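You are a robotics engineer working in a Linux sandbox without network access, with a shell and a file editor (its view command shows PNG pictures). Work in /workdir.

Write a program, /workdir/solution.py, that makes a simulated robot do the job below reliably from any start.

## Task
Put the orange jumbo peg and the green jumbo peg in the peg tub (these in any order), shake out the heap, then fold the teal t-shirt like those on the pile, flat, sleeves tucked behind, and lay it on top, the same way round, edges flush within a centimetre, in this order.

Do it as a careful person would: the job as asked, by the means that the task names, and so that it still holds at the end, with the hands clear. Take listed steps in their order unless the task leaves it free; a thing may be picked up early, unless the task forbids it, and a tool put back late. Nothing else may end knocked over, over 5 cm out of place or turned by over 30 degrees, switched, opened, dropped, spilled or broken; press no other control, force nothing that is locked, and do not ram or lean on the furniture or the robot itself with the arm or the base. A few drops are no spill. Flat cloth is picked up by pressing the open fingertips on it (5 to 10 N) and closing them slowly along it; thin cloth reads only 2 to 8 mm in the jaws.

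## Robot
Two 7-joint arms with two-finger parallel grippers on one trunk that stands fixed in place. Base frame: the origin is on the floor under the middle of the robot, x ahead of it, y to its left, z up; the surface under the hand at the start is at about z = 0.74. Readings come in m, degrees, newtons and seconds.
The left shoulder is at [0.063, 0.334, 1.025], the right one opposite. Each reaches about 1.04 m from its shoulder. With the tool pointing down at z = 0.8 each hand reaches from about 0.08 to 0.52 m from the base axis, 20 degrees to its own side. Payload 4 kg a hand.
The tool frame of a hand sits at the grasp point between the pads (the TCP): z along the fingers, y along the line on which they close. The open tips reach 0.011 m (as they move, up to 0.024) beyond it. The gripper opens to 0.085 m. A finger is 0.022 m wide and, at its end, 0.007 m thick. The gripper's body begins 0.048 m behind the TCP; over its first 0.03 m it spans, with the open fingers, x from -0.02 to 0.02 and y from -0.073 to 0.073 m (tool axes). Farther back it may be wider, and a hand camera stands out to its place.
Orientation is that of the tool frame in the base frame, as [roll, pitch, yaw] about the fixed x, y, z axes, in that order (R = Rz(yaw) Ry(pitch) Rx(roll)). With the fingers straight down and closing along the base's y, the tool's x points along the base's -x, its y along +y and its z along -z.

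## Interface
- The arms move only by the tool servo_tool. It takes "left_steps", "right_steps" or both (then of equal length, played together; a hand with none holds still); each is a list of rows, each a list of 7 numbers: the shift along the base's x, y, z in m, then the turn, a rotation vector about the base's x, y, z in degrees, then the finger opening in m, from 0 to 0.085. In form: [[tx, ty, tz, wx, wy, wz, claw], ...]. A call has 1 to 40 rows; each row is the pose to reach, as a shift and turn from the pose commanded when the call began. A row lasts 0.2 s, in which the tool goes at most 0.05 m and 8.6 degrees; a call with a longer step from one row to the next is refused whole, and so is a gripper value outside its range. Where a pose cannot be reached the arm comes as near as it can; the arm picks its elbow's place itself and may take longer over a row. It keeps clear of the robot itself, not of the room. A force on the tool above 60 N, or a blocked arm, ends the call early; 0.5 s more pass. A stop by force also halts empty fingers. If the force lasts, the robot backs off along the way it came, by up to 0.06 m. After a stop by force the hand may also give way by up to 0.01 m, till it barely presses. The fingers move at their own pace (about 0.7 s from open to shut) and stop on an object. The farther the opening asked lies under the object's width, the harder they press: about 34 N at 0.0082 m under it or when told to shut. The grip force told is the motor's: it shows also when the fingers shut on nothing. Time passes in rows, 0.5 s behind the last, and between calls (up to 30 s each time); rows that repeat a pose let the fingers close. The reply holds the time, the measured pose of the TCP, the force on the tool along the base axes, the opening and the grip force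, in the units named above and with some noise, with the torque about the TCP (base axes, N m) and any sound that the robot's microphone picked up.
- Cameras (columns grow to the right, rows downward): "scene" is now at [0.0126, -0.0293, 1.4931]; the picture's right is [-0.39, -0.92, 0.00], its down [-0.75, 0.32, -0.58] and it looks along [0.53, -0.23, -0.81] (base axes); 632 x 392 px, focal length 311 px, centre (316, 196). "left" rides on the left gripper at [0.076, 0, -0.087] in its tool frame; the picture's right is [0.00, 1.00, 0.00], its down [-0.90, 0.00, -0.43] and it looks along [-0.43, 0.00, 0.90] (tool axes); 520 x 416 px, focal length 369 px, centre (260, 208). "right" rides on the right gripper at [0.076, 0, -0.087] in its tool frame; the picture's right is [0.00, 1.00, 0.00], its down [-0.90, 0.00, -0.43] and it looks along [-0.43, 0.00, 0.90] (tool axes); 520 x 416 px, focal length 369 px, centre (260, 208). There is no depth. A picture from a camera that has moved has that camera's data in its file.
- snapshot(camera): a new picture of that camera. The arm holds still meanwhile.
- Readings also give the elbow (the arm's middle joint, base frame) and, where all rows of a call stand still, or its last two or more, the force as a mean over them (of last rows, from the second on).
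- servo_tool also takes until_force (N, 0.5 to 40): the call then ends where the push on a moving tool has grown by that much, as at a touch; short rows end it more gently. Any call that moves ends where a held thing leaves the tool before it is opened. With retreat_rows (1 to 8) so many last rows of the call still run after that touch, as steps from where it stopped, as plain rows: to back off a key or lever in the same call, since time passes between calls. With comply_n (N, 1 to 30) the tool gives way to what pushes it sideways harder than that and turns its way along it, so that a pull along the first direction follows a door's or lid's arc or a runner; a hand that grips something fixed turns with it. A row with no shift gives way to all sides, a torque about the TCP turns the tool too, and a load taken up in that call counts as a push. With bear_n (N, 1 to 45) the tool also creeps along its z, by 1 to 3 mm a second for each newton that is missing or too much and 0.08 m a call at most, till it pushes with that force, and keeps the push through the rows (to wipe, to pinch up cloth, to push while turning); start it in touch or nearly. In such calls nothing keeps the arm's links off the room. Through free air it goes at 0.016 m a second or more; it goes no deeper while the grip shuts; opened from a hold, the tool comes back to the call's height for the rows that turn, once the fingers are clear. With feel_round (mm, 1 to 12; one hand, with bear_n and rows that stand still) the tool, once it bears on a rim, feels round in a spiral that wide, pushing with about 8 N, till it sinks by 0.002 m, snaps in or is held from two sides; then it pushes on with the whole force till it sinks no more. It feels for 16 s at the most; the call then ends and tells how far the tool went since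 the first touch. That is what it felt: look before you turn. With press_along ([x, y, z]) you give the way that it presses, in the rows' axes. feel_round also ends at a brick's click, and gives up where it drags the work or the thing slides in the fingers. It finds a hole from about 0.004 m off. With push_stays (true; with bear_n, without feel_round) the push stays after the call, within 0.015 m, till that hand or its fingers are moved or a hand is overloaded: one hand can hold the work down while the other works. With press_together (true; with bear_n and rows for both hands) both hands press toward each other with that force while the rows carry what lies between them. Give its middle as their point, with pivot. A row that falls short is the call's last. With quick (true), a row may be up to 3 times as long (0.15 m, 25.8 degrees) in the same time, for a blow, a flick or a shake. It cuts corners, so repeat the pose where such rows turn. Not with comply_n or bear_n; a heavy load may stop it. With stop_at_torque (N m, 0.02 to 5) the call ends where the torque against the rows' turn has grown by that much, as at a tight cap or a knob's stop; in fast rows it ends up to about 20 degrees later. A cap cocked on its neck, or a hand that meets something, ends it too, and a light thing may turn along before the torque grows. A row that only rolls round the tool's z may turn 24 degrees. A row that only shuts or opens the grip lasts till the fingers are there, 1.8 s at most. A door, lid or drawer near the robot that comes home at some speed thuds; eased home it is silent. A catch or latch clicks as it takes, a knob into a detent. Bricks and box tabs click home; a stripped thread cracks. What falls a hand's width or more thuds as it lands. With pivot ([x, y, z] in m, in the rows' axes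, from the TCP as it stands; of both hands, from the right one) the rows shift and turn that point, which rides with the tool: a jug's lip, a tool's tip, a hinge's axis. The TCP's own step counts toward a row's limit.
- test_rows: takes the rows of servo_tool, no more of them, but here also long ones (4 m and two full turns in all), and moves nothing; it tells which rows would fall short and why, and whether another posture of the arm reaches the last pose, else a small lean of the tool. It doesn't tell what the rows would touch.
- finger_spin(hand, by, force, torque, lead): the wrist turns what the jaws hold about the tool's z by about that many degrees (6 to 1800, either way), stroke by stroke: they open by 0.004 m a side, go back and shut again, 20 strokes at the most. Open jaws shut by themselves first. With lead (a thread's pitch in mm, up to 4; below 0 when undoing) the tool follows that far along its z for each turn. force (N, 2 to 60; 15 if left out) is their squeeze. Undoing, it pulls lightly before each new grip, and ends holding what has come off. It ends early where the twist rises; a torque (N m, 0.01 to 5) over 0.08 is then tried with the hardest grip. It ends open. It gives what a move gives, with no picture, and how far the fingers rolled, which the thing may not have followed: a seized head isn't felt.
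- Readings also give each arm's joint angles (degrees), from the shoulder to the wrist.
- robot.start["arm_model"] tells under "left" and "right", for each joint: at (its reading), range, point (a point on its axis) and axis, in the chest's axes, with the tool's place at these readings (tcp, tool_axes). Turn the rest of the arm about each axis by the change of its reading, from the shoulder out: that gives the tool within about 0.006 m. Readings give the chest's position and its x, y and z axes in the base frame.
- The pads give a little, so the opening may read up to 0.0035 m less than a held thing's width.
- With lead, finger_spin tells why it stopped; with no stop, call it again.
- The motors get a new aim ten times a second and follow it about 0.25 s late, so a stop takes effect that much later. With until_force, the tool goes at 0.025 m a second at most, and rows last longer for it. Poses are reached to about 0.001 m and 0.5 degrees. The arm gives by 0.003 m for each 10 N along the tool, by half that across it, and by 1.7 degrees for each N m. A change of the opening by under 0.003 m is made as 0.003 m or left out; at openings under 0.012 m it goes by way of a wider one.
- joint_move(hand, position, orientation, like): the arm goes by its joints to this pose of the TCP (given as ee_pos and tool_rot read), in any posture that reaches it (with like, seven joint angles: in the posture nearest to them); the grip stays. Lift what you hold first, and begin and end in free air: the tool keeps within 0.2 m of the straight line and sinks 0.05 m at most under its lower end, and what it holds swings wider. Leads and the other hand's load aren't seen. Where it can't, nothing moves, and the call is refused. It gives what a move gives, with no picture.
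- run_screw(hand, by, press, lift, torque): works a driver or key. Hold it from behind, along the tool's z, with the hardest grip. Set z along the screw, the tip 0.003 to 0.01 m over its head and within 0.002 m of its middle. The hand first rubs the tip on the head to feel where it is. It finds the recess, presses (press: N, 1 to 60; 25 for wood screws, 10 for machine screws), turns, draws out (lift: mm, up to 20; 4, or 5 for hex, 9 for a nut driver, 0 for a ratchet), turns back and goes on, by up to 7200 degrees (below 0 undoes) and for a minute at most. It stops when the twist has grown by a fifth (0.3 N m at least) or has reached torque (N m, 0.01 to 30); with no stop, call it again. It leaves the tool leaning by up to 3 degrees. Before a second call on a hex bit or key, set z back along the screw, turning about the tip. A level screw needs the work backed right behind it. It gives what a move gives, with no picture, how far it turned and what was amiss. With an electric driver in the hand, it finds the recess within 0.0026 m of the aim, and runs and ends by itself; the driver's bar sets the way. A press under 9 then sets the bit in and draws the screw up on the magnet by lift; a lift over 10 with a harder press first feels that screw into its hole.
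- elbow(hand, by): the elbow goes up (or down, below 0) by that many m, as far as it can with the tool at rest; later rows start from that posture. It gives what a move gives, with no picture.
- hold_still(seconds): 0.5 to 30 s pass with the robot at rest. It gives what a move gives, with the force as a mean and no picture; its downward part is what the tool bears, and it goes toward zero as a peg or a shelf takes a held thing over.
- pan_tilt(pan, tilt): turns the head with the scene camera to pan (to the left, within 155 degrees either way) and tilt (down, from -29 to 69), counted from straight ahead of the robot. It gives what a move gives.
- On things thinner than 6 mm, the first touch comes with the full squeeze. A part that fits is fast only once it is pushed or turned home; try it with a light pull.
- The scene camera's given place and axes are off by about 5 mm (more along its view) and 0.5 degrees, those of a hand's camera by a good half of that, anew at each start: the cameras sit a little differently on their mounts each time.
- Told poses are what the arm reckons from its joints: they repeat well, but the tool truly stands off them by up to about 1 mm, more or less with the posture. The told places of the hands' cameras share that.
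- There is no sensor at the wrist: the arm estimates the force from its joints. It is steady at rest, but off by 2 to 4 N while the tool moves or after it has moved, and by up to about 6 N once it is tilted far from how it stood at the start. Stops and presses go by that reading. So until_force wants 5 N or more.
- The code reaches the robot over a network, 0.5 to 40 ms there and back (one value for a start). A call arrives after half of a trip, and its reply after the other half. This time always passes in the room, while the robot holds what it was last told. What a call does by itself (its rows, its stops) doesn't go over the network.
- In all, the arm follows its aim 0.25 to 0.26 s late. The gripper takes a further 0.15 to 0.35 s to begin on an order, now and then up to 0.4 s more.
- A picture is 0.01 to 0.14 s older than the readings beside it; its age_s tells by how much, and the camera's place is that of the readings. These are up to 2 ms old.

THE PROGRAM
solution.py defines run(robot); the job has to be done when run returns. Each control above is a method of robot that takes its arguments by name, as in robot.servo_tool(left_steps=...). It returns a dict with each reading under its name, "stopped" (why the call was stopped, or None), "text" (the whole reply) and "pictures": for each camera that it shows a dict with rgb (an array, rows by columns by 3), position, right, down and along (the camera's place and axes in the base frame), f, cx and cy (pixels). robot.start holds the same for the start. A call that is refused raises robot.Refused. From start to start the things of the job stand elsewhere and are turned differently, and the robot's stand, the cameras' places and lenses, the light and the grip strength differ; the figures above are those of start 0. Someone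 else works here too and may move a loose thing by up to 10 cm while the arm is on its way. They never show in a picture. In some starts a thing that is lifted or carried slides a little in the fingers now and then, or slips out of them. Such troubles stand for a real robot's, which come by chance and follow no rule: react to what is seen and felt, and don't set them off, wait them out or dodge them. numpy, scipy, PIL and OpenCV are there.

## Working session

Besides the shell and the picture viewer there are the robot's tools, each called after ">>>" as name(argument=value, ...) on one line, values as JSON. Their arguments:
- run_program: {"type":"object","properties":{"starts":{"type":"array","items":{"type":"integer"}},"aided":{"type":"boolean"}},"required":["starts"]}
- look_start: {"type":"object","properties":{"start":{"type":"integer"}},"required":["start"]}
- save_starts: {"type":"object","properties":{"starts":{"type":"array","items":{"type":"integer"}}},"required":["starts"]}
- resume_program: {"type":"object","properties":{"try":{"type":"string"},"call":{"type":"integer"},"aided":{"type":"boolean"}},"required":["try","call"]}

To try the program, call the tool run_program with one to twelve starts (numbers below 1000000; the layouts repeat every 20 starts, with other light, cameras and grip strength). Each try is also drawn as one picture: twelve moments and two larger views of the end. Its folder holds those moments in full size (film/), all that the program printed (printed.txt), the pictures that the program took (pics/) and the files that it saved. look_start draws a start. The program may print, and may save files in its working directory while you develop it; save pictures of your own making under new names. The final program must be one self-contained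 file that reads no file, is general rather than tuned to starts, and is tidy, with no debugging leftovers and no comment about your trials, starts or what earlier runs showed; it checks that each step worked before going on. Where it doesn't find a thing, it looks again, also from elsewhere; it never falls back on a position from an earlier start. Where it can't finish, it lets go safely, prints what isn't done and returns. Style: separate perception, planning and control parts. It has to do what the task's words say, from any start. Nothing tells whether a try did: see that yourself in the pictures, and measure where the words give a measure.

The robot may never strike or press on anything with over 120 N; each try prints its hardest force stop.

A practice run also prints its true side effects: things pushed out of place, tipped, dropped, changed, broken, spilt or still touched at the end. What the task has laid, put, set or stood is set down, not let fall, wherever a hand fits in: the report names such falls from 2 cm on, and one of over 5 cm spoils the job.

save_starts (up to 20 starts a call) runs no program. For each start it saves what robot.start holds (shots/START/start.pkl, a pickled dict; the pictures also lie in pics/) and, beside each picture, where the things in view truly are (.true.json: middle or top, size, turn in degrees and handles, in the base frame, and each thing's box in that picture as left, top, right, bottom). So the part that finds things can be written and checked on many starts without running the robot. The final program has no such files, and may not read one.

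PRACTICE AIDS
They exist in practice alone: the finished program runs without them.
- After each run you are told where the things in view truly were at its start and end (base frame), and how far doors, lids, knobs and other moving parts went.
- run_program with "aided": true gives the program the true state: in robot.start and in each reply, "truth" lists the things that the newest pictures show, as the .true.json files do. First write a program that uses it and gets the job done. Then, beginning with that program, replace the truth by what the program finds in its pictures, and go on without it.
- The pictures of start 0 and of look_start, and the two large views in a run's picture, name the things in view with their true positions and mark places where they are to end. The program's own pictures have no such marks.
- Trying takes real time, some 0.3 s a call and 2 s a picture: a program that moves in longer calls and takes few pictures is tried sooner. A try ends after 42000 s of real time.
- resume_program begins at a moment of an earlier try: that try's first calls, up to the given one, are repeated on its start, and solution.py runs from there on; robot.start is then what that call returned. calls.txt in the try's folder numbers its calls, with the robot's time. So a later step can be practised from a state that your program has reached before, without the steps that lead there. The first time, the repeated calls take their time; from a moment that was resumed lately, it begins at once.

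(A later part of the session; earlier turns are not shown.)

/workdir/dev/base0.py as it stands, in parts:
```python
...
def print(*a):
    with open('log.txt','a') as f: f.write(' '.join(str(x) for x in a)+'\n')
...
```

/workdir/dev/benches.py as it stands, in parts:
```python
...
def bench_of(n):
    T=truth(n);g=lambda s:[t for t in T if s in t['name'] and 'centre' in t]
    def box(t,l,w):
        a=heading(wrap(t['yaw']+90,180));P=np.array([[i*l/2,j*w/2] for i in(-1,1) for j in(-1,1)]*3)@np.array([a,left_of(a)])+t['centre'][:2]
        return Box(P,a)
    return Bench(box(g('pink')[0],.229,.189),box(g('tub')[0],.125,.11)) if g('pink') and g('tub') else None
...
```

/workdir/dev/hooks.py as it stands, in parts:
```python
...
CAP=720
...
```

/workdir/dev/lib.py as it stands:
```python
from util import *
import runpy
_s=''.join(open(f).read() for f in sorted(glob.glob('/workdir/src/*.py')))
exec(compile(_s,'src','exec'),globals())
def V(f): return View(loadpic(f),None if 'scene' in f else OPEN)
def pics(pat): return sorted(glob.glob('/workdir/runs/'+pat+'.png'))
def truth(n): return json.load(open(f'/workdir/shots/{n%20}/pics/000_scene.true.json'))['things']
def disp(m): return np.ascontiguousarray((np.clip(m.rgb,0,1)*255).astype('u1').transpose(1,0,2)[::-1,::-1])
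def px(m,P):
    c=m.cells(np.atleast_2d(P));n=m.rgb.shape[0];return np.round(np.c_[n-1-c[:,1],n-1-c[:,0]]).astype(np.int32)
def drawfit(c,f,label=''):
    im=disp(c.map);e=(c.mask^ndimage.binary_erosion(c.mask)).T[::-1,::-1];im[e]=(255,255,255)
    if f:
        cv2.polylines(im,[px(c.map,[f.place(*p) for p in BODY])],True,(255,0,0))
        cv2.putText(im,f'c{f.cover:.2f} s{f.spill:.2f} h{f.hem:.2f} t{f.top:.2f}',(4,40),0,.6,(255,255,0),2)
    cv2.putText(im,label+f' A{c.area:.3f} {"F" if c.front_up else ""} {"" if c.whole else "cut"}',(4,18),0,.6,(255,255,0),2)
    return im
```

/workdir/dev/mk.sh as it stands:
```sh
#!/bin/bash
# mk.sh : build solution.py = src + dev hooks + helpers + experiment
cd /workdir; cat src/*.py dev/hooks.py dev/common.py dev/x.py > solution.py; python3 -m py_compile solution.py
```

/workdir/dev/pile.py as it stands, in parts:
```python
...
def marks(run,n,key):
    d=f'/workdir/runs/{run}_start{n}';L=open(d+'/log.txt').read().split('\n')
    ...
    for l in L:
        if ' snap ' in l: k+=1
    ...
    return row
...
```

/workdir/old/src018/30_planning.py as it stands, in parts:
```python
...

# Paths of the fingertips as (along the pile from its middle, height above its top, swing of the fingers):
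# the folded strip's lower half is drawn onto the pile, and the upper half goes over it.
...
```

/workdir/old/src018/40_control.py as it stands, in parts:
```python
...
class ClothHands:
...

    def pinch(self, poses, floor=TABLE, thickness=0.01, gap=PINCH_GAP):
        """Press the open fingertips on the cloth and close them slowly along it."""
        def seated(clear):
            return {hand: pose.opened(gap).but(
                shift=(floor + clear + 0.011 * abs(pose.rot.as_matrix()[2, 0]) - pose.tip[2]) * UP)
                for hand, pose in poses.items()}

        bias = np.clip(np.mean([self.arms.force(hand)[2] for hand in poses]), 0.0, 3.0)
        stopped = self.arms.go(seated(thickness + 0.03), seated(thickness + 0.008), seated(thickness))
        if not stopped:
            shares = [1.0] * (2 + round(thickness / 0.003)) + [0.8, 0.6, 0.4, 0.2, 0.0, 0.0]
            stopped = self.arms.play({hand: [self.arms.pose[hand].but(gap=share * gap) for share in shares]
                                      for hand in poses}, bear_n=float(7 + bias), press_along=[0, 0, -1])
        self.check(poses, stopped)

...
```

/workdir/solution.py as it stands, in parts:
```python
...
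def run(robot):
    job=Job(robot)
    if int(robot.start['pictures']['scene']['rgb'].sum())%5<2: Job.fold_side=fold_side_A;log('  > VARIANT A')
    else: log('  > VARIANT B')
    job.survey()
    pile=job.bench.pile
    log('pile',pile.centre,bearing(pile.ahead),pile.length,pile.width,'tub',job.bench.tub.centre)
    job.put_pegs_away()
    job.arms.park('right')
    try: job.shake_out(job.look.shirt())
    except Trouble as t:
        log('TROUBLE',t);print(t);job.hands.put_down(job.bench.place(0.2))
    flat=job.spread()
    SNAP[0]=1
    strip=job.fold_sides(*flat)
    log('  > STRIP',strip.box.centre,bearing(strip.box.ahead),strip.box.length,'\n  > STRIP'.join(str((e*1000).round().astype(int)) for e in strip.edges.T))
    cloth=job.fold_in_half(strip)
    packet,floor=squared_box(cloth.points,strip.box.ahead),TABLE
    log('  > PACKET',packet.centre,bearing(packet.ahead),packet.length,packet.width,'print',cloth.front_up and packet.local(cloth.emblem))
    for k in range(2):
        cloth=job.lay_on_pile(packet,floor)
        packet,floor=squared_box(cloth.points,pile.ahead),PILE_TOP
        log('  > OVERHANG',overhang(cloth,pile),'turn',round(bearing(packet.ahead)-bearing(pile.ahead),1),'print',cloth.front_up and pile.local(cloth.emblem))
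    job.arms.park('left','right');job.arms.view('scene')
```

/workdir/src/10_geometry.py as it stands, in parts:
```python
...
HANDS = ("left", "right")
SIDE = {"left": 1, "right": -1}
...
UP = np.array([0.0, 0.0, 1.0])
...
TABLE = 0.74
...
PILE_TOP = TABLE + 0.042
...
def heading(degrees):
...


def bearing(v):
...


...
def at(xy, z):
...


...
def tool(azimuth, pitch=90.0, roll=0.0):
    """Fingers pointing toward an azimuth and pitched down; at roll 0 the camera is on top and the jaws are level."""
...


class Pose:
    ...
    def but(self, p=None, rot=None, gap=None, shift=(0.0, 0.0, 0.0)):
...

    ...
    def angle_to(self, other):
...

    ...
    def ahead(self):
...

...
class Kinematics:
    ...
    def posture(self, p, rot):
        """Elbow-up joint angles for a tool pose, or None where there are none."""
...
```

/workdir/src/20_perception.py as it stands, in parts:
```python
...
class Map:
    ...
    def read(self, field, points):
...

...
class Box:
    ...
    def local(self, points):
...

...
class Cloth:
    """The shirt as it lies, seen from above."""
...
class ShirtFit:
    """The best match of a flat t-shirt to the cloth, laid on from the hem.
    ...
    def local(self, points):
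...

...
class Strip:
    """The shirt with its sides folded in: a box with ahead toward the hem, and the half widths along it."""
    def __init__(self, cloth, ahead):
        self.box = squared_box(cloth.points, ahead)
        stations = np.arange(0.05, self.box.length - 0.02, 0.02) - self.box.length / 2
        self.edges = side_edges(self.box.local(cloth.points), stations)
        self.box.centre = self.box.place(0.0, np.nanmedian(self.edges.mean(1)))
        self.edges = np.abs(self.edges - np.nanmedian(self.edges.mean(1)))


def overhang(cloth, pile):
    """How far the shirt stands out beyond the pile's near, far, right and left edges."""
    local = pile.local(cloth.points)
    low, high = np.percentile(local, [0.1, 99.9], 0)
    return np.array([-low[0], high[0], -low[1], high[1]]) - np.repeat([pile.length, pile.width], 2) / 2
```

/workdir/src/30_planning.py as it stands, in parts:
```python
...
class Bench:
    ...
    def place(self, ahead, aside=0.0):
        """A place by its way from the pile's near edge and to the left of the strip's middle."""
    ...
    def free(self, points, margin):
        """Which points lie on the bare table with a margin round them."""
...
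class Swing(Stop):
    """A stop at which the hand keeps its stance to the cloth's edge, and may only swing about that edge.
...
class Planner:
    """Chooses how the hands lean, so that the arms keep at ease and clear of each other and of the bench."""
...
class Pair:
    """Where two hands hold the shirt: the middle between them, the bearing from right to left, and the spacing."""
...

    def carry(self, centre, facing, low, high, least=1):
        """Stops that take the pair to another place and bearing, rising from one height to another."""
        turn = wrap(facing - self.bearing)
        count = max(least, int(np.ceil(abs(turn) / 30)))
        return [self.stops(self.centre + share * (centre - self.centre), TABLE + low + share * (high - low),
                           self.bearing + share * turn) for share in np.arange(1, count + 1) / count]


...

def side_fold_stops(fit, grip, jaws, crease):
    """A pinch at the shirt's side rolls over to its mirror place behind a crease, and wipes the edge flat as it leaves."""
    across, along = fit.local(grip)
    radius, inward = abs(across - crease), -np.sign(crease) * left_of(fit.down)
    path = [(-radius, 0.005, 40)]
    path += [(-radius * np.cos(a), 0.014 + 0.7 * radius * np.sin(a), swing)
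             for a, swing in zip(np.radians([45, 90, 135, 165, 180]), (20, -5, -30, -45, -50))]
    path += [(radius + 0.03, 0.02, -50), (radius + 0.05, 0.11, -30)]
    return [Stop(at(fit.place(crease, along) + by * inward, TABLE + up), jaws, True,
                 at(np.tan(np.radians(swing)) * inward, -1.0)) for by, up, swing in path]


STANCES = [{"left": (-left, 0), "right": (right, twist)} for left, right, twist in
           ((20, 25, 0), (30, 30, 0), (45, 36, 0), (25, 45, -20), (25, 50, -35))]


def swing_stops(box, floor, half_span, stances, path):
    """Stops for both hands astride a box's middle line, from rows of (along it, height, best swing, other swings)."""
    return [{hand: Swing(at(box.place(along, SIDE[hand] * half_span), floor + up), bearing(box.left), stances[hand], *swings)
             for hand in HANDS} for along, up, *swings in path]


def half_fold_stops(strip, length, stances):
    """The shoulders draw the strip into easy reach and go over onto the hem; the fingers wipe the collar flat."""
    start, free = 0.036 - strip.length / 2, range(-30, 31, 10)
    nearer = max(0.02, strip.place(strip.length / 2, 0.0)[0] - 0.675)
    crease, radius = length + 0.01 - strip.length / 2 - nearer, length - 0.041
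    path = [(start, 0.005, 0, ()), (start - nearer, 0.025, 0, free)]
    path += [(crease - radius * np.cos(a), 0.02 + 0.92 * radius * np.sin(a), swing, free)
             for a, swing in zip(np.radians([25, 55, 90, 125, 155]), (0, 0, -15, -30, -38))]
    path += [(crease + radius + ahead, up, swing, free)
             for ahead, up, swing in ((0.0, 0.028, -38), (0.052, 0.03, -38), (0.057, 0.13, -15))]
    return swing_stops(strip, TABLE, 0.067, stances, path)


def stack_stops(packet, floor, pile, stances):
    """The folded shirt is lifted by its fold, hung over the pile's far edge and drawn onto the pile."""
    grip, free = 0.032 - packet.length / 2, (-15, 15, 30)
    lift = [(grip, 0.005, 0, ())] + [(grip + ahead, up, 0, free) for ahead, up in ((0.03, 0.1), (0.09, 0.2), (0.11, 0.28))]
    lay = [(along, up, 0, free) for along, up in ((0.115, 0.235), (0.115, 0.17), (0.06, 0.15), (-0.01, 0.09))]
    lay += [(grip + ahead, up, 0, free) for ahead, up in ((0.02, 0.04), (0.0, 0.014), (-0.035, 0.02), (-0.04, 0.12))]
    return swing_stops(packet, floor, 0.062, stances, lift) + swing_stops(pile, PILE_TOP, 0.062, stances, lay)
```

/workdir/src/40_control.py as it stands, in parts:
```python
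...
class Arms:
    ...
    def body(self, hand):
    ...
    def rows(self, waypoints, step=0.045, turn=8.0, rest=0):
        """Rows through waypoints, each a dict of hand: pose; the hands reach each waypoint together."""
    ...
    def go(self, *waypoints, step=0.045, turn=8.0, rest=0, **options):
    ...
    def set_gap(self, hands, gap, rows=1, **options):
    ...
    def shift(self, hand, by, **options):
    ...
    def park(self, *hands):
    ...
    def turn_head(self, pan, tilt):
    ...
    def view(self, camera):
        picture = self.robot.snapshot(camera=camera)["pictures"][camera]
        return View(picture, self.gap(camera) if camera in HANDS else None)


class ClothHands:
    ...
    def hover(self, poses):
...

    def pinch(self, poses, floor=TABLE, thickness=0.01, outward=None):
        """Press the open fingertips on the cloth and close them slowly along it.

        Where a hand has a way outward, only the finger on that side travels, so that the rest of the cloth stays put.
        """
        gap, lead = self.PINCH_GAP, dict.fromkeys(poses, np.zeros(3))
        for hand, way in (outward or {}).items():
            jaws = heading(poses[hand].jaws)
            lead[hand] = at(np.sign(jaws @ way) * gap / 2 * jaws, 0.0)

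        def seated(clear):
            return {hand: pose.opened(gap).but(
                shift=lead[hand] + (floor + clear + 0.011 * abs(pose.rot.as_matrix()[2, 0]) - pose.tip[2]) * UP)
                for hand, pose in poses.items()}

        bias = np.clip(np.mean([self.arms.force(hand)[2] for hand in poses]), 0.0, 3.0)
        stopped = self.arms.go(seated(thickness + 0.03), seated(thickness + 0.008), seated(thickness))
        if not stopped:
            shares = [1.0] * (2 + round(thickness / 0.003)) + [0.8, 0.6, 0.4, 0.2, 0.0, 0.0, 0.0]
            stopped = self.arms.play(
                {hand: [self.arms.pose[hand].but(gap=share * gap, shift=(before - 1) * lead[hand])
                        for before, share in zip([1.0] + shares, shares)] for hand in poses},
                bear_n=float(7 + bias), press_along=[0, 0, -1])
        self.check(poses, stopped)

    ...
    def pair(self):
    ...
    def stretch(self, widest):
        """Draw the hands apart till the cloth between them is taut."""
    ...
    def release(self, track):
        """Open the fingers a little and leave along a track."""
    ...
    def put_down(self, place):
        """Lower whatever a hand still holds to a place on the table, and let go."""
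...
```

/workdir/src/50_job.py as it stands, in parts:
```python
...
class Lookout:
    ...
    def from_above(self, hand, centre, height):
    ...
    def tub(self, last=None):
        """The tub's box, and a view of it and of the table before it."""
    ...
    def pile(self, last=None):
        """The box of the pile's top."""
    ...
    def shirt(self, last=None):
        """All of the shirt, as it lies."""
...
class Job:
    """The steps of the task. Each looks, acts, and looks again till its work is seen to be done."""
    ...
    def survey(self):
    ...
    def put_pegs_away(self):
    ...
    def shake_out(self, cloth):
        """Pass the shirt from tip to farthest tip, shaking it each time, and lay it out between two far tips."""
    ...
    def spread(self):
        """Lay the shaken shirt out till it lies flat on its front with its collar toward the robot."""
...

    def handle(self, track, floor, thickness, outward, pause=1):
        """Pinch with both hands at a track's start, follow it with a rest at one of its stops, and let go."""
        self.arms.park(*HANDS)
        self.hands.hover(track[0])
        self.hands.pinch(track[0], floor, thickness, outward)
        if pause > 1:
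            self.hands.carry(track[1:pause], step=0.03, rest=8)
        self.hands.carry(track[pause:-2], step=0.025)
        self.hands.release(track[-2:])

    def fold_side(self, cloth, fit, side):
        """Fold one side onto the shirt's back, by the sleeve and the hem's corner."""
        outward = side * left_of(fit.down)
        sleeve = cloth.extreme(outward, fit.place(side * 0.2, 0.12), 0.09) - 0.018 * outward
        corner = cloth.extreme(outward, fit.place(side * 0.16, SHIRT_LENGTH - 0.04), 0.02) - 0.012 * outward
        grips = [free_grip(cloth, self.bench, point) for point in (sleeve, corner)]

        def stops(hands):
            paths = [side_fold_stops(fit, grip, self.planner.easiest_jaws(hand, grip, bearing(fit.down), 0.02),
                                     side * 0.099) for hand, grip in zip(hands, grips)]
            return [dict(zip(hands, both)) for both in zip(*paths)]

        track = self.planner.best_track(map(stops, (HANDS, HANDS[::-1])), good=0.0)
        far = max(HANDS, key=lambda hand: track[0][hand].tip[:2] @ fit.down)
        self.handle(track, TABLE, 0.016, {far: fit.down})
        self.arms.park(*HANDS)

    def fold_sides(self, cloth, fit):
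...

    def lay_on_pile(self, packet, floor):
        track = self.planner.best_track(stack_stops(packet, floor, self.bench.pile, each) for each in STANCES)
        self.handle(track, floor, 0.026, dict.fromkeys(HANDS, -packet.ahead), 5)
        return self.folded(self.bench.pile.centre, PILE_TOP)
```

```bash
cd /workdir && mkdir -p old/src019 && cp src/*.py old/src019/ && cp dev/x.py old/src019/x.py.txt && python3 - <<'EOF'
import re
old=open('old/src018/30_planning.py').read()
new=open('src/30_planning.py').read()
sf_old=old[old.index('def side_fold_stops'):old.index('# Paths of the fingertips')]
head=new[:new.index('def side_fold_stops')]
tail='''STANCES = [{"left": (-left, 0), "right": (right, twist)} for left, right, twist in
           ((20, 25, 0), (30, 30, 0), (45, 36, 0), (25, 45, -20), (25, 50, -35))]

# Paths of the fingertips as (along the pile from its middle, height above its top, swing of the fingers).
HANG = [(0.08, 0.44, 0)]
LOWER_HALF = [(0.075, 0.378, 0), (0.0, 0.343, 0), (-0.105, 0.288, 0), (-0.115, 0.228, 10)]
UPPER_HALF = [(-0.075, 0.19, -10), (-0.015, 0.142, -20), (0.04, 0.075, -30), (0.063, 0.028, -30)]
WIPE = [(0.115, 0.03, -30), (0.12, 0.13, -10)]


class Shoulders:
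    """Where the hands hold the strip, and their stances, which they keep till they let go."""

    def __init__(self, grips, stances):
        self.pair, self.stances = Pair({hand: at(grips[hand], TABLE) for hand in HANDS}, dict.fromkeys(HANDS, 0.0)), stances

    def stops(self, centre, z, facing, best=0, swings=range(-40, 41, 10)):
        half = self.pair.span / 2 * heading(facing)
        return {hand: Swing(at(centre + SIDE[hand] * half, z), facing, self.stances[hand], best, swings) for hand in HANDS}

    def lift(self):
        """From the pinch up, till the strip hangs free."""
        centre, facing = self.pair.centre, self.pair.bearing
        return [self.stops(centre, TABLE + 0.005, facing, swings=())] + [
            self.stops(centre + by * heading(facing - 90), TABLE + up, facing)
            for by, up in ((0.025, 0.08), (0.125, 0.28), (0.165, 0.47))]

    def over(self, pile, path, shift=(0.0, 0.0)):
        """Along a path over the pile, shifted along and across it."""
        return [self.stops(pile.place(along + shift[0], shift[1]), PILE_TOP + up, bearing(pile.left), swing)
                for along, up, swing in path]
'''
open('src/30_planning.py','w').write(head+sf_old+tail)

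c=open('src/40_control.py').read();o=open('old/src018/40_control.py').read()
a,b=c.index('    def pinch('),c.index('    def carry(')
p=o[o.index('    def pinch('):o.index('    def carry(')].replace(', gap=PINCH_GAP','').replace('slowly along it."""\n','slowly along it."""\n        gap = self.PINCH_GAP\n').replace('0.2, 0.0, 0.0]','0.2, 0.0, 0.0, 0.0]')
open('src/40_control.py','w').write(c[:a]+p+c[b:])

j=open('src/50_job.py').read();o=open('old/src018/50_job.py').read()
j=j[:j.index('    def handle(')]+o[o.index('    def fold_side('):o.index('    def lay_on_pile(')]
open('src/50_job.py','w').write(j.rstrip()+'\n')

p=open('src/20_perception.py').read()
p=p.replace('''        self.edges = np.abs(self.edges - np.nanmedian(self.edges.mean(1)))
''','''        self.edges = np.abs(self.edges - np.nanmedian(self.edges.mean(1)))

    def shoulders(self):
        """For each hand the pinch point at a corner of the strip, where the folded side lies on the shoulder."""
        half = np.clip(np.nanmean(self.edges[:2], 0), 0.078, 0.095) - 0.013
        return {hand: self.box.place(0.026 - self.box.length / 2, SIDE[hand] * by) for hand, by in zip(HANDS, half[::-1])}
''')
open('src/20_perception.py','w').write(p)
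EOF
sed -n '/def pinch/,/def carry/p' src/40_control.py; tail -32 src/50_job.py; cat dev/benches.py
```

```text
    def pinch(self, poses, floor=TABLE, thickness=0.01):
        """Press the open fingertips on the cloth and close them slowly along it."""
        gap = self.PINCH_GAP
        def seated(clear):
            return {hand: pose.opened(gap).but(
                shift=(floor + clear + 0.011 * abs(pose.rot.as_matrix()[2, 0]) - pose.tip[2]) * UP)
                for hand, pose in poses.items()}

        bias = np.clip(np.mean([self.arms.force(hand)[2] for hand in poses]), 0.0, 3.0)
        stopped = self.arms.go(seated(thickness + 0.03), seated(thickness + 0.008), seated(thickness))
        if not stopped:
            shares = [1.0] * (2 + round(thickness / 0.003)) + [0.8, 0.6, 0.4, 0.2, 0.0, 0.0, 0.0]
            stopped = self.arms.play({hand: [self.arms.pose[hand].but(gap=share * gap) for share in shares]
                                      for hand in poses}, bear_n=float(7 + bias), press_along=[0, 0, -1])
        self.check(poses, stopped)

    def carry(self, track, step=0.04, rest=0):
                    lifts = 0
                    self.shake_out(cloth)
            except Trouble as trouble:
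                print(f"spreading the shirt: {trouble}")
                self.hands.put_down(self.bench.place(0.2))
        raise Trouble("the shirt doesn't come to lie flat")

    def fold_side(self, cloth, fit, side):
        """Fold one side onto the shirt's back, by the sleeve and the hem's corner."""
        outward = side * left_of(fit.down)
        sleeve = cloth.extreme(outward, fit.place(side * 0.2, 0.12), 0.09) - 0.02 * outward
        corner = cloth.extreme(outward, fit.place(side * 0.16, SHIRT_LENGTH - 0.035), 0.02) - 0.014 * outward
        grips = [free_grip(cloth, self.bench, point) for point in (sleeve, corner)]

        def stops(hands):
            paths = [side_fold_stops(fit, grip, self.planner.easiest_jaws(hand, grip, bearing(outward), 0.006),
                                     side * 0.103) for hand, grip in zip(hands, grips)]
            return [dict(zip(hands, both)) for both in zip(*paths)]

        track = self.planner.best_track(map(stops, (HANDS, HANDS[::-1])), good=0.0)
        self.arms.park(*HANDS)
        self.hands.hover(track[0])
        self.hands.pinch(track[0], thickness=0.016)
        self.hands.carry(track[1:-2], step=0.025)
        self.hands.release(track[-2:])
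        self.arms.park(*HANDS)

    def fold_sides(self, cloth, fit):
        for side in (1, -1):
            self.fold_side(cloth, fit, side)
            cloth = self.look.shirt(fit.place(0.0, 0.21))
        return Strip(cloth, fit.down)
from lib import *
import time
def bench_of(n):
    T=truth(n);g=lambda s:[t for t in T if s in t['name'] and 'centre' in t]
    def box(t,l,w):
        a=heading(wrap(t['yaw']+90,180));P=np.array([[i*l/2,j*w/2] for i in(-1,1) for j in(-1,1)]*3)@np.array([a,left_of(a)])+t['centre'][:2]
        return Box(P,a)
    return Bench(box(g('pink')[0],.229,.189),box(g('tub')[0],.125,.11)) if g('pink') and g('tub') else None
if __name__=='__main__':
  for n in range(20):
    b=bench_of(n)
    print(n,b and (round(b.near,3),round(b.middle,3),round(2*(b.pile.centre[1]-.095-b.middle),3),b.tub.centre-b.place(0)))
```

```bash
cd /workdir && python3 - <<'EOF'
c=open('src/40_control.py').read()
c=c.replace("        gap = self.PINCH_GAP\n        def seated","        gap = self.PINCH_GAP\n\n        def seated")
open('src/40_control.py','w').write(c)
EOF
cat > dev/x.py <<'EOF'
def experiment(job,strip,shake):
    A,H,P=job.arms,job.hands,job.planner;pile=job.bench.pile
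    plans=[]
    for st in STANCES:
        sh=Shoulders(strip.shoulders(),st)
        track,cost=P.track(sh.lift()+sh.over(pile,HANG+LOWER_HALF+UPPER_HALF+WIPE))
        plans.append((cost,track,sh))
        if cost<1.5: break
    cost,track,sh=min(plans,key=lambda p:p[0])
    lift,hang,lower,upper,wipe=track[:4],track[4:5],track[5:9],track[9:13],track[13:]
    def snap(tag,cams):
        for c in cams: A.view(c);log('  > PIC',tag,c)
    A.park(*HANDS);A.turn_head(round(bearing(pile.centre)),52)
    H.hover(lift[0]);H.pinch(lift[0])
    H.carry(lift[1:]+hang,rest=2);snap('H0',['scene'])
    H.carry(hang,rest=4);snap('H1',['scene'])
    H.carry(lower,step=0.025);snap('L1',['left','right','scene'])
    H.carry(upper,step=0.025);snap('U1',['left','right','scene'])
    for d in (0.012,-0.012):
        H.carry([{h:p.but(shift=at(d*pile.left,0)) for h,p in upper[-1].items()}],step=0.012);snap('U%+d'%(d*1000),['scene'])
    H.carry(upper[::-1][1:]+lower[-1:]+[{h:p.but(shift=0.02*UP) for h,p in t.items()} for t in lower[-2::-1]]+hang,rest=4);snap('H2',['scene'])
    if shake:
        H.stretch(H.pair().span+0.006);w={h:A.pose[h].p-hang[0][h].p for h in HANDS};log('  > stretch',w)
        hang,lower,upper,wipe=([{h:p.but(shift=w[h]) for h,p in t.items()} for t in part] for part in (hang,lower,upper,wipe))
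        H.carry(hang,rest=2);snap('H3',['scene'])
    H.carry(lower,step=0.025);snap('L2',['left','right','scene'])
    H.carry(upper,step=0.025);snap('U2',['left','right','scene'])
    A.set_gap(HANDS,H.LOOSE_GAP);snap('R',['scene'])
    H.release(wipe)
    A.park('right')
    cloth=Cloth(job.look.from_above('left',pile.centre,0.42),pile.centre,PILE_TOP+0.008,0.25)
    log('  > OVERHANG',overhang(cloth,pile),'print',cloth.front_up and pile.local(cloth.emblem))
    snap('F',['scene'])
@dev
def run(robot):
    job=Job(robot)
    job.survey()
    pile=job.bench.pile
    log('pile',pile.centre,bearing(pile.ahead),pile.length,pile.width,'tub',job.bench.tub.centre)
    job.put_pegs_away()
    job.arms.park('right')
    try: job.shake_out(job.look.shirt())
    except Trouble as t:
        log('TROUBLE',t);print(t);job.hands.put_down(job.bench.place(0.2))
    flat=job.spread()
    strip=job.fold_sides(*flat)
    log('  > STRIP',strip.box.centre,bearing(strip.box.ahead),strip.box.length,'\n  > STRIP'.join(str((e*1000).round().astype(int)) for e in strip.edges.T))
    global CAP;CAP=2000
    job.bench.pile=job.look.pile(pile.centre);pile=job.bench.pile
    log('pile',pile.centre,bearing(pile.ahead),pile.length,pile.width)
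    experiment(job,strip,int(robot.start['pictures']['scene']['rgb'].sum())%2)
EOF
cat > dev/e.py <<'EOF'
from benches import *
import pickle
log=print;dev=lambda f:f
exec(open('x.py').read())
from pile import marks
start=pickle.load(open('/workdir/shots/19/start.pkl','rb'))
class R:
    Refused=KeyError
    def __init__(s): s.start=start
job=Job(R());A=job.arms
def play(rows,**o):
    for h,r in rows.items():
        for a,b in zip([A.pose[h]]+r,r): assert np.linalg.norm(a.p-b.p)<.05 and a.angle_to(b)<8.6
        A.pose[h]=r[-1]
A.play=play;A.travel=lambda h,p:A.pose.__setitem__(h,p);A.holds=lambda h,t:t<0.005;A.turn_head=lambda *a:0
A.body=lambda h:A.kinematics[h].body(A.kinematics[h].posture(np.array([0.36,0.46*SIDE[h],1.1]),tool(15*SIDE[h],75)))
cur=[None];A.view=lambda c:cur[0]
def cl(f):
    v=V(f);cur[0]=v;return Cloth(v,v.position[:2]+[0.07,0])
_t=Planner.track
def tr(s,*a):
    r=_t(s,*a);print('   ',round(r[1],2),r[0] and {h[0]:[int(round(np.degrees(np.arccos(min(1,-t[h].ahead[2]))))) for t in r[0]] for h in r[0][0]},r[0] and [round(p.rot.apply([1,0,0])[1],1) for p in r[0][0].values()]);return r
Planner.track=tr
log=lambda *a:0
if __name__=='__main__':
  for n in (81,88,93,94,92,82,85):
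    print(n);job.bench=job.planner.bench=bench_of(n%20)
    c=cl(marks('018',n,'> FIT')[-1]);f=ShirtFit(c)
    s=Strip(cl(marks('018',n,'STRIP')[0]),f.down);print([s.box.local(p).round(3) for p in s.shoulders().values()])
    cl(marks('018',n,'OVERH')[0])
    experiment(job,s,n%2)
EOF
cd dev && time python3 e.py
```

```text
81
[array([-0.19 ,  0.076]), array([-0.19 , -0.073])]
    0.61 {'l': [20, 20, 20, 22, 22, 20, 22, 20, 20, 28, 28, 28, 22, 20, 22], 'r': [25, 25, 25, 27, 27, 25, 25, 25, 25, 27, 32, 38, 38, 38, 32]} [np.float64(0.9), np.float64(0.9)]
88
[array([-0.189,  0.074]), array([-0.189, -0.071])]
    0.61 {'l': [20, 20, 20, 22, 22, 22, 20, 22, 22, 22, 28, 28, 22, 20, 22], 'r': [25, 25, 25, 27, 32, 27, 25, 25, 25, 27, 32, 38, 38, 32, 27]} [np.float64(0.9), np.float64(0.9)]
93
[array([-0.19 ,  0.071]), array([-0.19 , -0.072])]
    1.19 {'l': [20, 20, 20, 28, 28, 28, 22, 20, 20, 22, 28, 28, 22, 20, 20], 'r': [25, 25, 25, 32, 46, 46, 38, 27, 27, 25, 25, 27, 27, 32, 38]} [np.float64(0.9), np.float64(0.9)]
94
[array([-0.193,  0.073]), array([-0.193, -0.072])]
    0.77 {'l': [20, 20, 22, 36, 28, 22, 20, 20, 20, 22, 28, 28, 22, 20, 22], 'r': [25, 25, 25, 32, 32, 32, 25, 25, 25, 27, 32, 32, 32, 27, 25]} [np.float64(-0.9), np.float64(0.9)]
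92
[array([-0.191,  0.075]), array([-0.191, -0.067])]
    0.63 {'l': [20, 20, 20, 28, 22, 20, 20, 22, 22, 22, 28, 28, 22, 20, 22], 'r': [25, 25, 25, 27, 27, 25, 25, 25, 25, 27, 32, 38, 38, 38, 32]} [np.float64(-0.9), np.float64(0.9)]
82
[array([-0.189,  0.069]), array([-0.189, -0.068])]
    0.68 {'l': [20, 20, 22, 36, 22, 20, 20, 22, 22, 22, 28, 28, 22, 20, 22], 'r': [25, 25, 25, 27, 32, 27, 25, 25, 25, 27, 32, 38, 38, 32, 27]} [np.float64(-0.9), np.float64(0.9)]
85
[array([-0.194,  0.076]), array([-0.194, -0.074])]
    0.61 {'l': [20, 20, 20, 22, 22, 22, 20, 22, 22, 22, 28, 28, 22, 20, 22], 'r': [25, 25, 25, 27, 32, 27, 25, 25, 25, 27, 32, 38, 38, 32, 27]} [np.float64(0.9), np.float64(0.9)]
real	0m5.620s
user	0m4.832s
sys	0m0.286s
```

```bash
cd /workdir && bash dev/mk.sh && echo ok
```

```text
ok
```

>>> run_program(starts=[201,202,203,205,207,208,209,212,213,214,217,218], aided=true)

```text
start 201: the program ran to its end; ended at 525 s after 208 calls; force stops 0; side effects: none; picture: runs/020_start201/film.png
truly, at the start (base frame, m): jumbo peg middle [0.475, -0.389, 0.756], turned -81.0 degrees; peg tub top [0.577, -0.381, 0.752], turned -86.0 degrees; jumbo peg middle [0.418, -0.393, 0.756], turned -92.0 degrees; teal t-shirt middle [0.523, -0.099, 0.775], its own corners (two of the hem, then the upper outer ends) [[0.567, -0.107, 0.741], [0.517, -0.126, 0.742], [0.408, -0.109, 0.741], [0.563, -0.042, 0.741]], the middle of its top edge [0.494, -0.099, 0.796], 18% lying open; small wooden board middle [0.517, -0.386, 0.744], turned -86.0 degrees; peg tub middle [0.577, -0.381, 0.77], turned -86.0 degrees; folded pink t-shirt middle [0.397, 0.182, 0.771], turned -89.0 degrees; folded yellow t-shirt middle [0.405, 0.184, 0.75], turned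 -91.0 degrees
truly, at the end (base frame, m): jumbo peg middle [0.558, -0.384, 0.76], turned -85.0 degrees; peg tub top [0.577, -0.381, 0.752], turned -86.0 degrees; jumbo peg middle [0.6, -0.38, 0.76], turned -85.0 degrees; teal t-shirt middle [0.393, 0.187, 0.797], its own corners (two of the hem, then the upper outer ends) [[0.491, 0.218, 0.791], [0.491, 0.17, 0.798], [0.428, 0.11, 0.796], [0.383, 0.239, 0.798]], the middle of its top edge [0.488, 0.181, 0.804], 25% lying open; folded pink t-shirt middle [0.397, 0.182, 0.771], turned -89.0 degrees; folded yellow t-shirt middle [0.405, 0.184, 0.75], turned -91.0 degrees; small wooden board middle [0.517, -0.386, 0.744], turned -86.0 degrees; peg tub middle [0.577, -0.381, 0.77], turned -86.0 degrees

start 202: the program ran to its end; ended at 570 s after 218 calls; force stops 0; side effects: none; picture: runs/020_start202/film.png
truly, at the start (base frame, m): jumbo peg middle [0.582, -0.474, 0.756], turned -100.0 degrees; peg tub top [0.68, -0.5, 0.752], turned -105.0 degrees; jumbo peg middle [0.526, -0.458, 0.756], turned -111.0 degrees; teal t-shirt middle [0.623, -0.15, 0.775], its own corners (two of the hem, then the upper outer ends) [[0.667, -0.157, 0.741], [0.617, -0.177, 0.742], [0.507, -0.159, 0.741], [0.663, -0.092, 0.741]], the middle of its top edge [0.594, -0.149, 0.796], 18% lying open; folded pink t-shirt middle [0.491, 0.112, 0.771], turned -88.0 degrees; folded yellow t-shirt middle [0.5, 0.115, 0.75], turned -89.0 degrees; small wooden board middle [0.622, -0.485, 0.744], turned -105.0 degrees; peg tub middle [0.68, -0.5, 0.77], turned -105.0 degrees
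truly, at the end (base frame, m): jumbo peg middle [0.705, -0.501, 0.76], turned -106.0 degrees; peg tub top [0.681, -0.501, 0.752], turned -105.0 degrees; jumbo peg middle [0.663, -0.498, 0.76], turned -105.0 degrees; teal t-shirt middle [0.49, 0.114, 0.798], its own corners (two of the hem, then the upper outer ends) [[0.586, 0.134, 0.798], [0.588, 0.093, 0.79], [0.485, 0.033, 0.797], [0.487, 0.173, 0.798]], the middle of its top edge [0.581, 0.102, 0.802], 24% lying open; folded pink t-shirt middle [0.491, 0.112, 0.771], turned -88.0 degrees; folded yellow t-shirt middle [0.5, 0.115, 0.75], turned -89.0 degrees; small wooden board middle [0.622, -0.485, 0.744], turned -105.0 degrees

start 203: the program ran to its end; ended at 526 s after 207 calls; force stops 0; side effects: none; picture: runs/020_start203/film.png
truly, at the start (base frame, m): jumbo peg middle [0.479, -0.388, 0.756], turned -91.0 degrees; peg tub top [0.581, -0.398, 0.752], turned -96.0 degrees; jumbo peg middle [0.421, -0.382, 0.756], turned -102.0 degrees; teal t-shirt middle [0.519, -0.103, 0.772], its own corners (two of the hem, then the upper outer ends) [[0.515, -0.024, 0.741], [0.524, -0.096, 0.741], [0.421, -0.152, 0.741], [0.596, -0.048, 0.741]], the middle of its top edge [0.497, -0.187, 0.745], 21% lying open; small wooden board middle [0.521, -0.392, 0.744], turned -96.0 degrees; folded pink t-shirt middle [0.403, 0.15, 0.771], turned -96.0 degrees; peg tub middle [0.581, -0.398, 0.77], turned -96.0 degrees; folded yellow t-shirt middle [0.41, 0.146, 0.75], turned -98.0 degrees
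truly, at the end (base frame, m): jumbo peg middle [0.602, -0.405, 0.76], turned -97.0 degrees; peg tub top [0.581, -0.398, 0.752], turned -96.0 degrees; jumbo peg middle [0.562, -0.399, 0.76], turned -96.0 degrees; teal t-shirt middle [0.397, 0.163, 0.795], its own corners (two of the hem, then the upper outer ends) [[0.489, 0.175, 0.8], [0.495, 0.127, 0.807], [0.399, 0.047, 0.768], [0.422, 0.18, 0.797]], the middle of its top edge [0.488, 0.148, 0.807], 27% lying open; folded pink t-shirt middle [0.403, 0.15, 0.771], turned -96.0 degrees; folded yellow t-shirt middle [0.41, 0.146, 0.75], turned -98.0 degrees; small wooden board middle [0.521, -0.392, 0.744], turned -96.0 degrees; peg tub middle [0.581, -0.398, 0.77], turned -96.0 degrees

start 205: the program ran to its end; ended at 514 s after 212 calls; force stops 0; side effects: none; picture: runs/020_start205/film.png
truly, at the start (base frame, m): jumbo peg middle [0.542, -0.339, 0.756], turned -91.0 degrees; peg tub top [0.643, -0.349, 0.752], turned -96.0 degrees; jumbo peg middle [0.484, -0.333, 0.756], turned -102.0 degrees; teal t-shirt middle [0.551, -0.047, 0.772], its own corners (two of the hem, then the upper outer ends) [[0.555, -0.126, 0.741], [0.546, -0.054, 0.741], [0.649, 0.003, 0.741], [0.474, -0.102, 0.741]], the middle of its top edge [0.573, 0.037, 0.745], 20% lying open; folded pink t-shirt middle [0.456, 0.208, 0.771], turned -90.0 degrees; small wooden board middle [0.583, -0.343, 0.744], turned -96.0 degrees; folded yellow t-shirt middle [0.464, 0.209, 0.75], turned -91.0 degrees; peg tub middle [0.643, -0.349, 0.77], turned -96.0 degrees
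truly, at the end (base frame, m): jumbo peg middle [0.663, -0.351, 0.76], turned -94.0 degrees; peg tub top [0.643, -0.349, 0.752], turned -95.0 degrees; jumbo peg middle [0.622, -0.35, 0.76], turned -95.0 degrees; teal t-shirt middle [0.449, 0.223, 0.795], its own corners (two of the hem, then the upper outer ends) [[0.56, 0.316, 0.791], [0.54, 0.196, 0.793], [0.455, 0.158, 0.798], [0.447, 0.254, 0.798]], the middle of its top edge [0.54, 0.206, 0.795], 26% lying open; folded pink t-shirt middle [0.456, 0.208, 0.771], turned -90.0 degrees; folded yellow t-shirt middle [0.464, 0.209, 0.75], turned -91.0 degrees; small wooden board middle [0.582, -0.343, 0.744], turned -95.0 degrees

start 207: the program ran to its end; ended at 481 s after 198 calls; force stops 0; side effects: none; picture: runs/020_start207/film.png
truly, at the start (base frame, m): jumbo peg middle [0.475, -0.486, 0.756], turned -70.0 degrees; peg tub top [0.573, -0.459, 0.752], turned -75.0 degrees; jumbo peg middle [0.419, -0.502, 0.756], turned -81.0 degrees; teal t-shirt middle [0.519, -0.103, 0.772], its own corners (two of the hem, then the upper outer ends) [[0.515, -0.024, 0.741], [0.524, -0.096, 0.741], [0.421, -0.152, 0.741], [0.596, -0.048, 0.741]], the middle of its top edge [0.497, -0.187, 0.745], 21% lying open; folded pink t-shirt middle [0.397, 0.182, 0.771], turned -89.0 degrees; small wooden board middle [0.515, -0.475, 0.744], turned -75.0 degrees; peg tub middle [0.573, -0.459, 0.77], turned -75.0 degrees; folded yellow t-shirt middle [0.405, 0.184, 0.75], turned -91.0 degrees
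truly, at the end (base frame, m): jumbo peg middle [0.55, -0.47, 0.76], turned -74.0 degrees; peg tub top [0.574, -0.459, 0.752], turned -75.0 degrees; jumbo peg middle [0.591, -0.459, 0.76], turned -75.0 degrees; teal t-shirt middle [0.388, 0.177, 0.798], its own corners (two of the hem, then the upper outer ends) [[0.484, 0.199, 0.792], [0.496, 0.079, 0.765], [0.4, 0.14, 0.786], [0.391, 0.242, 0.79]], the middle of its top edge [0.481, 0.188, 0.797], 26% lying open; folded pink t-shirt middle [0.397, 0.182, 0.771], turned -89.0 degrees; folded yellow t-shirt middle [0.405, 0.184, 0.75], turned -91.0 degrees; small wooden board middle [0.515, -0.475, 0.744], turned -75.0 degrees; peg tub middle [0.574, -0.459, 0.77], turned -75.0 degrees

start 208: the program ran to its end; ended at 535 s after 211 calls; force stops 0; side effects: none; picture: runs/020_start208/film.png
truly, at the start (base frame, m): jumbo peg middle [0.47, -0.33, 0.756], turned -65.0 degrees; peg tub top [0.565, -0.294, 0.752], turned -70.0 degrees; jumbo peg middle [0.415, -0.35, 0.756], turned -76.0 degrees; teal t-shirt middle [0.523, 0.001, 0.775], its own corners (two of the hem, then the upper outer ends) [[0.567, -0.007, 0.741], [0.517, -0.026, 0.742], [0.407, -0.009, 0.741], [0.563, 0.058, 0.741]], the middle of its top edge [0.494, 0.001, 0.796], 18% lying open; peg tub middle [0.565, -0.294, 0.77], turned -70.0 degrees; small wooden board middle [0.509, -0.315, 0.744], turned -70.0 degrees; folded pink t-shirt middle [0.397, 0.282, 0.771], turned -89.0 degrees; folded yellow t-shirt middle [0.405, 0.284, 0.75], turned -91.0 degrees
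truly, at the end (base frame, m): jumbo peg middle [0.546, -0.302, 0.76], turned -70.0 degrees; peg tub top [0.566, -0.294, 0.752], turned -70.0 degrees; jumbo peg middle [0.584, -0.284, 0.76], turned -69.0 degrees; teal t-shirt middle [0.385, 0.275, 0.796], its own corners (two of the hem, then the upper outer ends) [[0.487, 0.292, 0.796], [0.479, 0.268, 0.797], [0.422, 0.212, 0.791], [0.398, 0.338, 0.789]], the middle of its top edge [0.475, 0.276, 0.808], 24% lying open; folded pink t-shirt middle [0.397, 0.282, 0.771], turned -89.0 degrees; folded yellow t-shirt middle [0.405, 0.284, 0.75], turned -91.0 degrees; small wooden board middle [0.509, -0.315, 0.744], turned -70.0 degrees; peg tub middle [0.566, -0.294, 0.77], turned -70.0 degrees

start 209: the program ran to its end; ended at 114 s after 56 calls; force stops 0; side effects: none; picture: runs/020_start209/film.png
truly, at the start (base frame, m): jumbo peg middle [0.469, -0.33, 0.756], turned -87.0 degrees; peg tub top [0.571, -0.334, 0.752], turned -92.0 degrees; jumbo peg middle [0.411, -0.329, 0.756], turned -98.0 degrees; teal t-shirt middle [0.519, -0.003, 0.772], its own corners (two of the hem, then the upper outer ends) [[0.515, 0.076, 0.741], [0.524, 0.004, 0.741], [0.421, -0.052, 0.741], [0.596, 0.052, 0.741]], the middle of its top edge [0.497, -0.087, 0.745], 21% lying open; folded pink t-shirt middle [0.402, 0.247, 0.771], turned -89.0 degrees; folded yellow t-shirt middle [0.41, 0.249, 0.75], turned -90.0 degrees; small wooden board middle [0.511, -0.332, 0.744], turned -92.0 degrees; peg tub middle [0.571, -0.334, 0.77], turned -92.0 degrees
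truly, at the end (base frame, m): jumbo peg middle [0.549, -0.333, 0.777], turned 89.0 degrees; peg tub top [0.571, -0.334, 0.752], turned -92.0 degrees; jumbo peg middle [0.55, -0.332, 0.76], turned -91.0 degrees; teal t-shirt middle [0.519, -0.003, 0.772], its own corners (two of the hem, then the upper outer ends) [[0.515, 0.076, 0.741], [0.524, 0.004, 0.741], [0.421, -0.052, 0.741], [0.596, 0.052, 0.741]], the middle of its top edge [0.497, -0.087, 0.745], 21% lying open; small wooden board middle [0.511, -0.332, 0.744], turned -92.0 degrees; peg tub middle [0.571, -0.334, 0.77], turned -92.0 degrees; folded pink t-shirt middle [0.402, 0.247, 0.771], turned -89.0 degrees; folded yellow t-shirt middle [0.41, 0.249, 0.75], turned -90.0 degrees
EXC  Trouble(f"the {colour} peg isn't to be found")
<run_path>.Trouble: the green peg isn't to be found

start 212: the program ran to its end; ended at 533 s after 219 calls; force stops 0; side effects: none; picture: runs/020_start212/film.png
truly, at the start (base frame, m): jumbo peg middle [0.526, -0.516, 0.756], turned -76.0 degrees; peg tub top [0.627, -0.501, 0.752], turned -81.0 degrees; jumbo peg middle [0.469, -0.525, 0.756], turned -87.0 degrees; teal t-shirt middle [0.569, -0.153, 0.772], its own corners (two of the hem, then the upper outer ends) [[0.565, -0.074, 0.741], [0.574, -0.146, 0.741], [0.471, -0.202, 0.741], [0.646, -0.098, 0.741]], the middle of its top edge [0.547, -0.237, 0.745], 21% lying open; folded pink t-shirt middle [0.455, 0.124, 0.771], turned -89.0 degrees; folded yellow t-shirt middle [0.463, 0.126, 0.75], turned -91.0 degrees; small wooden board middle [0.568, -0.51, 0.744], turned -81.0 degrees; peg tub middle [0.627, -0.501, 0.77], turned -81.0 degrees
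truly, at the end (base frame, m): jumbo peg middle [0.605, -0.505, 0.76], turned -82.0 degrees; peg tub top [0.628, -0.501, 0.752], turned -81.0 degrees; jumbo peg middle [0.649, -0.501, 0.76], turned -81.0 degrees; teal t-shirt middle [0.439, 0.129, 0.796], its own corners (two of the hem, then the upper outer ends) [[0.535, 0.14, 0.795], [0.535, 0.105, 0.798], [0.458, 0.061, 0.795], [0.477, 0.192, 0.791]], the middle of its top edge [0.541, 0.105, 0.8], 24% lying open; folded pink t-shirt middle [0.455, 0.124, 0.771], turned -89.0 degrees; folded yellow t-shirt middle [0.463, 0.126, 0.75], turned -91.0 degrees; small wooden board middle [0.568, -0.51, 0.744], turned -81.0 degrees; peg tub middle [0.628, -0.501, 0.77], turned -81.0 degrees

start 213: the program ran to its end; ended at 536 s after 218 calls; force stops 0; side effects: none; picture: runs/020_start213/film.png
truly, at the start (base frame, m): jumbo peg middle [0.617, -0.307, 0.756], turned -93.0 degrees; peg tub top [0.718, -0.321, 0.752], turned -98.0 degrees; jumbo peg middle [0.56, -0.298, 0.756], turned -104.0 degrees; teal t-shirt middle [0.673, 0.051, 0.775], its own corners (two of the hem, then the upper outer ends) [[0.717, 0.043, 0.741], [0.667, 0.024, 0.742], [0.557, 0.041, 0.741], [0.713, 0.108, 0.741]], the middle of its top edge [0.644, 0.051, 0.796], 18% lying open; small wooden board middle [0.658, -0.313, 0.744], turned -98.0 degrees; folded pink t-shirt middle [0.578, 0.317, 0.771], turned -88.0 degrees
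truly, at the end (base frame, m): jumbo peg middle [0.736, -0.322, 0.76], turned -97.0 degrees; peg tub top [0.718, -0.321, 0.752], turned -98.0 degrees; jumbo peg middle [0.695, -0.316, 0.76], turned -97.0 degrees; teal t-shirt middle [0.567, 0.317, 0.796], its own corners (two of the hem, then the upper outer ends) [[0.672, 0.346, 0.801], [0.656, 0.316, 0.794], [0.612, 0.256, 0.797], [0.55, 0.39, 0.79]], the middle of its top edge [0.669, 0.32, 0.802], 24% lying open; folded pink t-shirt middle [0.578, 0.317, 0.771], turned -88.0 degrees; folded yellow t-shirt middle [0.587, 0.32, 0.75], turned -90.0 degrees

start 214: the program ran to its end; ended at 723 s after 266 calls; force stops 0; side effects: none; picture: runs/020_start214/film.png
truly, at the start (base frame, m): jumbo peg middle [0.618, -0.53, 0.756], turned -76.0 degrees; peg tub top [0.719, -0.515, 0.752], turned -81.0 degrees; jumbo peg middle [0.56, -0.539, 0.756], turned -87.0 degrees; teal t-shirt middle [0.673, -0.149, 0.775], its own corners (two of the hem, then the upper outer ends) [[0.717, -0.157, 0.741], [0.667, -0.176, 0.742], [0.558, -0.159, 0.741], [0.713, -0.092, 0.741]], the middle of its top edge [0.644, -0.149, 0.796], 18% lying open; folded pink t-shirt middle [0.547, 0.132, 0.771], turned -89.0 degrees; folded yellow t-shirt middle [0.555, 0.134, 0.75], turned -91.0 degrees
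truly, at the end (base frame, m): jumbo peg middle [0.699, -0.524, 0.76], turned -82.0 degrees; peg tub top [0.719, -0.515, 0.752], turned -81.0 degrees; jumbo peg middle [0.741, -0.518, 0.76], turned -82.0 degrees; teal t-shirt middle [0.641, -0.196, 0.745], its own corners (two of the hem, then the upper outer ends) [[0.844, -0.003, 0.752], [0.881, -0.298, 0.751], [0.554, -0.425, 0.752], [0.562, -0.11, 0.741]], the middle of its top edge [0.447, -0.225, 0.742], 89% lying open
spreading the shirt: the arms can't get there
spreading the shirt: the move was stopped: stopped in row 9 (left hand): the held thing left the tool; the commanded pose is now the measured one
spreading the shirt: the left hand doesn't hold the shirt
EXC ')
                                                     ^^^^^^^^^^^^^^^^^^^^^^^^^
TimeoutError: cap

start 217: the program ran to its end; ended at 529 s after 213 calls; force stops 0; side effects: none; picture: runs/020_start217/film.png
truly, at the start (base frame, m): jumbo peg middle [0.598, -0.492, 0.756], turned -102.0 degrees; peg tub top [0.695, -0.522, 0.752], turned -107.0 degrees; jumbo peg middle [0.543, -0.475, 0.756], turned -113.0 degrees; teal t-shirt middle [0.597, -0.15, 0.775], its own corners (two of the hem, then the upper outer ends) [[0.553, -0.143, 0.741], [0.603, -0.123, 0.742], [0.713, -0.141, 0.741], [0.557, -0.208, 0.741]], the middle of its top edge [0.627, -0.151, 0.796], 18% lying open; folded pink t-shirt middle [0.497, 0.131, 0.771], turned -89.0 degrees; folded yellow t-shirt middle [0.505, 0.133, 0.75], turned -91.0 degrees; small wooden board middle [0.638, -0.505, 0.744], turned -107.0 degrees; peg tub middle [0.695, -0.522, 0.77], turned -107.0 degrees
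truly, at the end (base frame, m): jumbo peg middle [0.713, -0.535, 0.76], turned -107.0 degrees; peg tub top [0.696, -0.523, 0.752], turned -107.0 degrees; jumbo peg middle [0.674, -0.518, 0.76], turned -106.0 degrees; teal t-shirt middle [0.481, 0.133, 0.797], its own corners (two of the hem, then the upper outer ends) [[0.594, 0.174, 0.79], [0.581, 0.112, 0.797], [0.492, 0.078, 0.79], [0.481, 0.224, 0.793]], the middle of its top edge [0.578, 0.13, 0.797], 25% lying open; folded pink t-shirt middle [0.497, 0.131, 0.771], turned -89.0 degrees; folded yellow t-shirt middle [0.505, 0.133, 0.75], turned -91.0 degrees

start 218: the program ran to its end; ended at 770 s after 296 calls; force stops 0; side effects: none; picture: runs/020_start218/film.png
truly, at the start (base frame, m): jumbo peg middle [0.53, -0.357, 0.756], turned -87.0 degrees; peg tub top [0.632, -0.361, 0.752], turned -92.0 degrees; jumbo peg middle [0.472, -0.354, 0.756], turned -98.0 degrees; teal t-shirt middle [0.547, -0.05, 0.775], its own corners (two of the hem, then the upper outer ends) [[0.503, -0.043, 0.741], [0.553, -0.023, 0.742], [0.663, -0.04, 0.741], [0.507, -0.108, 0.741]], the middle of its top edge [0.577, -0.05, 0.796], 18% lying open; small wooden board middle [0.572, -0.359, 0.744], turned -92.0 degrees; peg tub middle [0.632, -0.361, 0.77], turned -92.0 degrees; folded pink t-shirt middle [0.447, 0.232, 0.771], turned -89.0 degrees; folded yellow t-shirt middle [0.455, 0.234, 0.75], turned -91.0 degrees
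truly, at the end (base frame, m): jumbo peg middle [0.644, -0.366, 0.76], turned -94.0 degrees; peg tub top [0.628, -0.356, 0.752], turned -96.0 degrees; jumbo peg middle [0.603, -0.354, 0.76], turned -94.0 degrees; teal t-shirt middle [0.431, 0.234, 0.794], its own corners (two of the hem, then the upper outer ends) [[0.54, 0.246, 0.798], [0.532, 0.189, 0.793], [0.48, 0.205, 0.787], [0.445, 0.311, 0.789]], the middle of its top edge [0.523, 0.265, 0.802], 27% lying open; folded pink t-shirt middle [0.447, 0.232, 0.771], turned -89.0 degrees; folded yellow t-shirt middle [0.455, 0.234, 0.75], turned -91.0 degrees; small wooden board middle [0.567, -0.349, 0.744], turned -96.0 degrees; peg tub middle [0.628, -0.356, 0.77], turned -96.0 degrees
```

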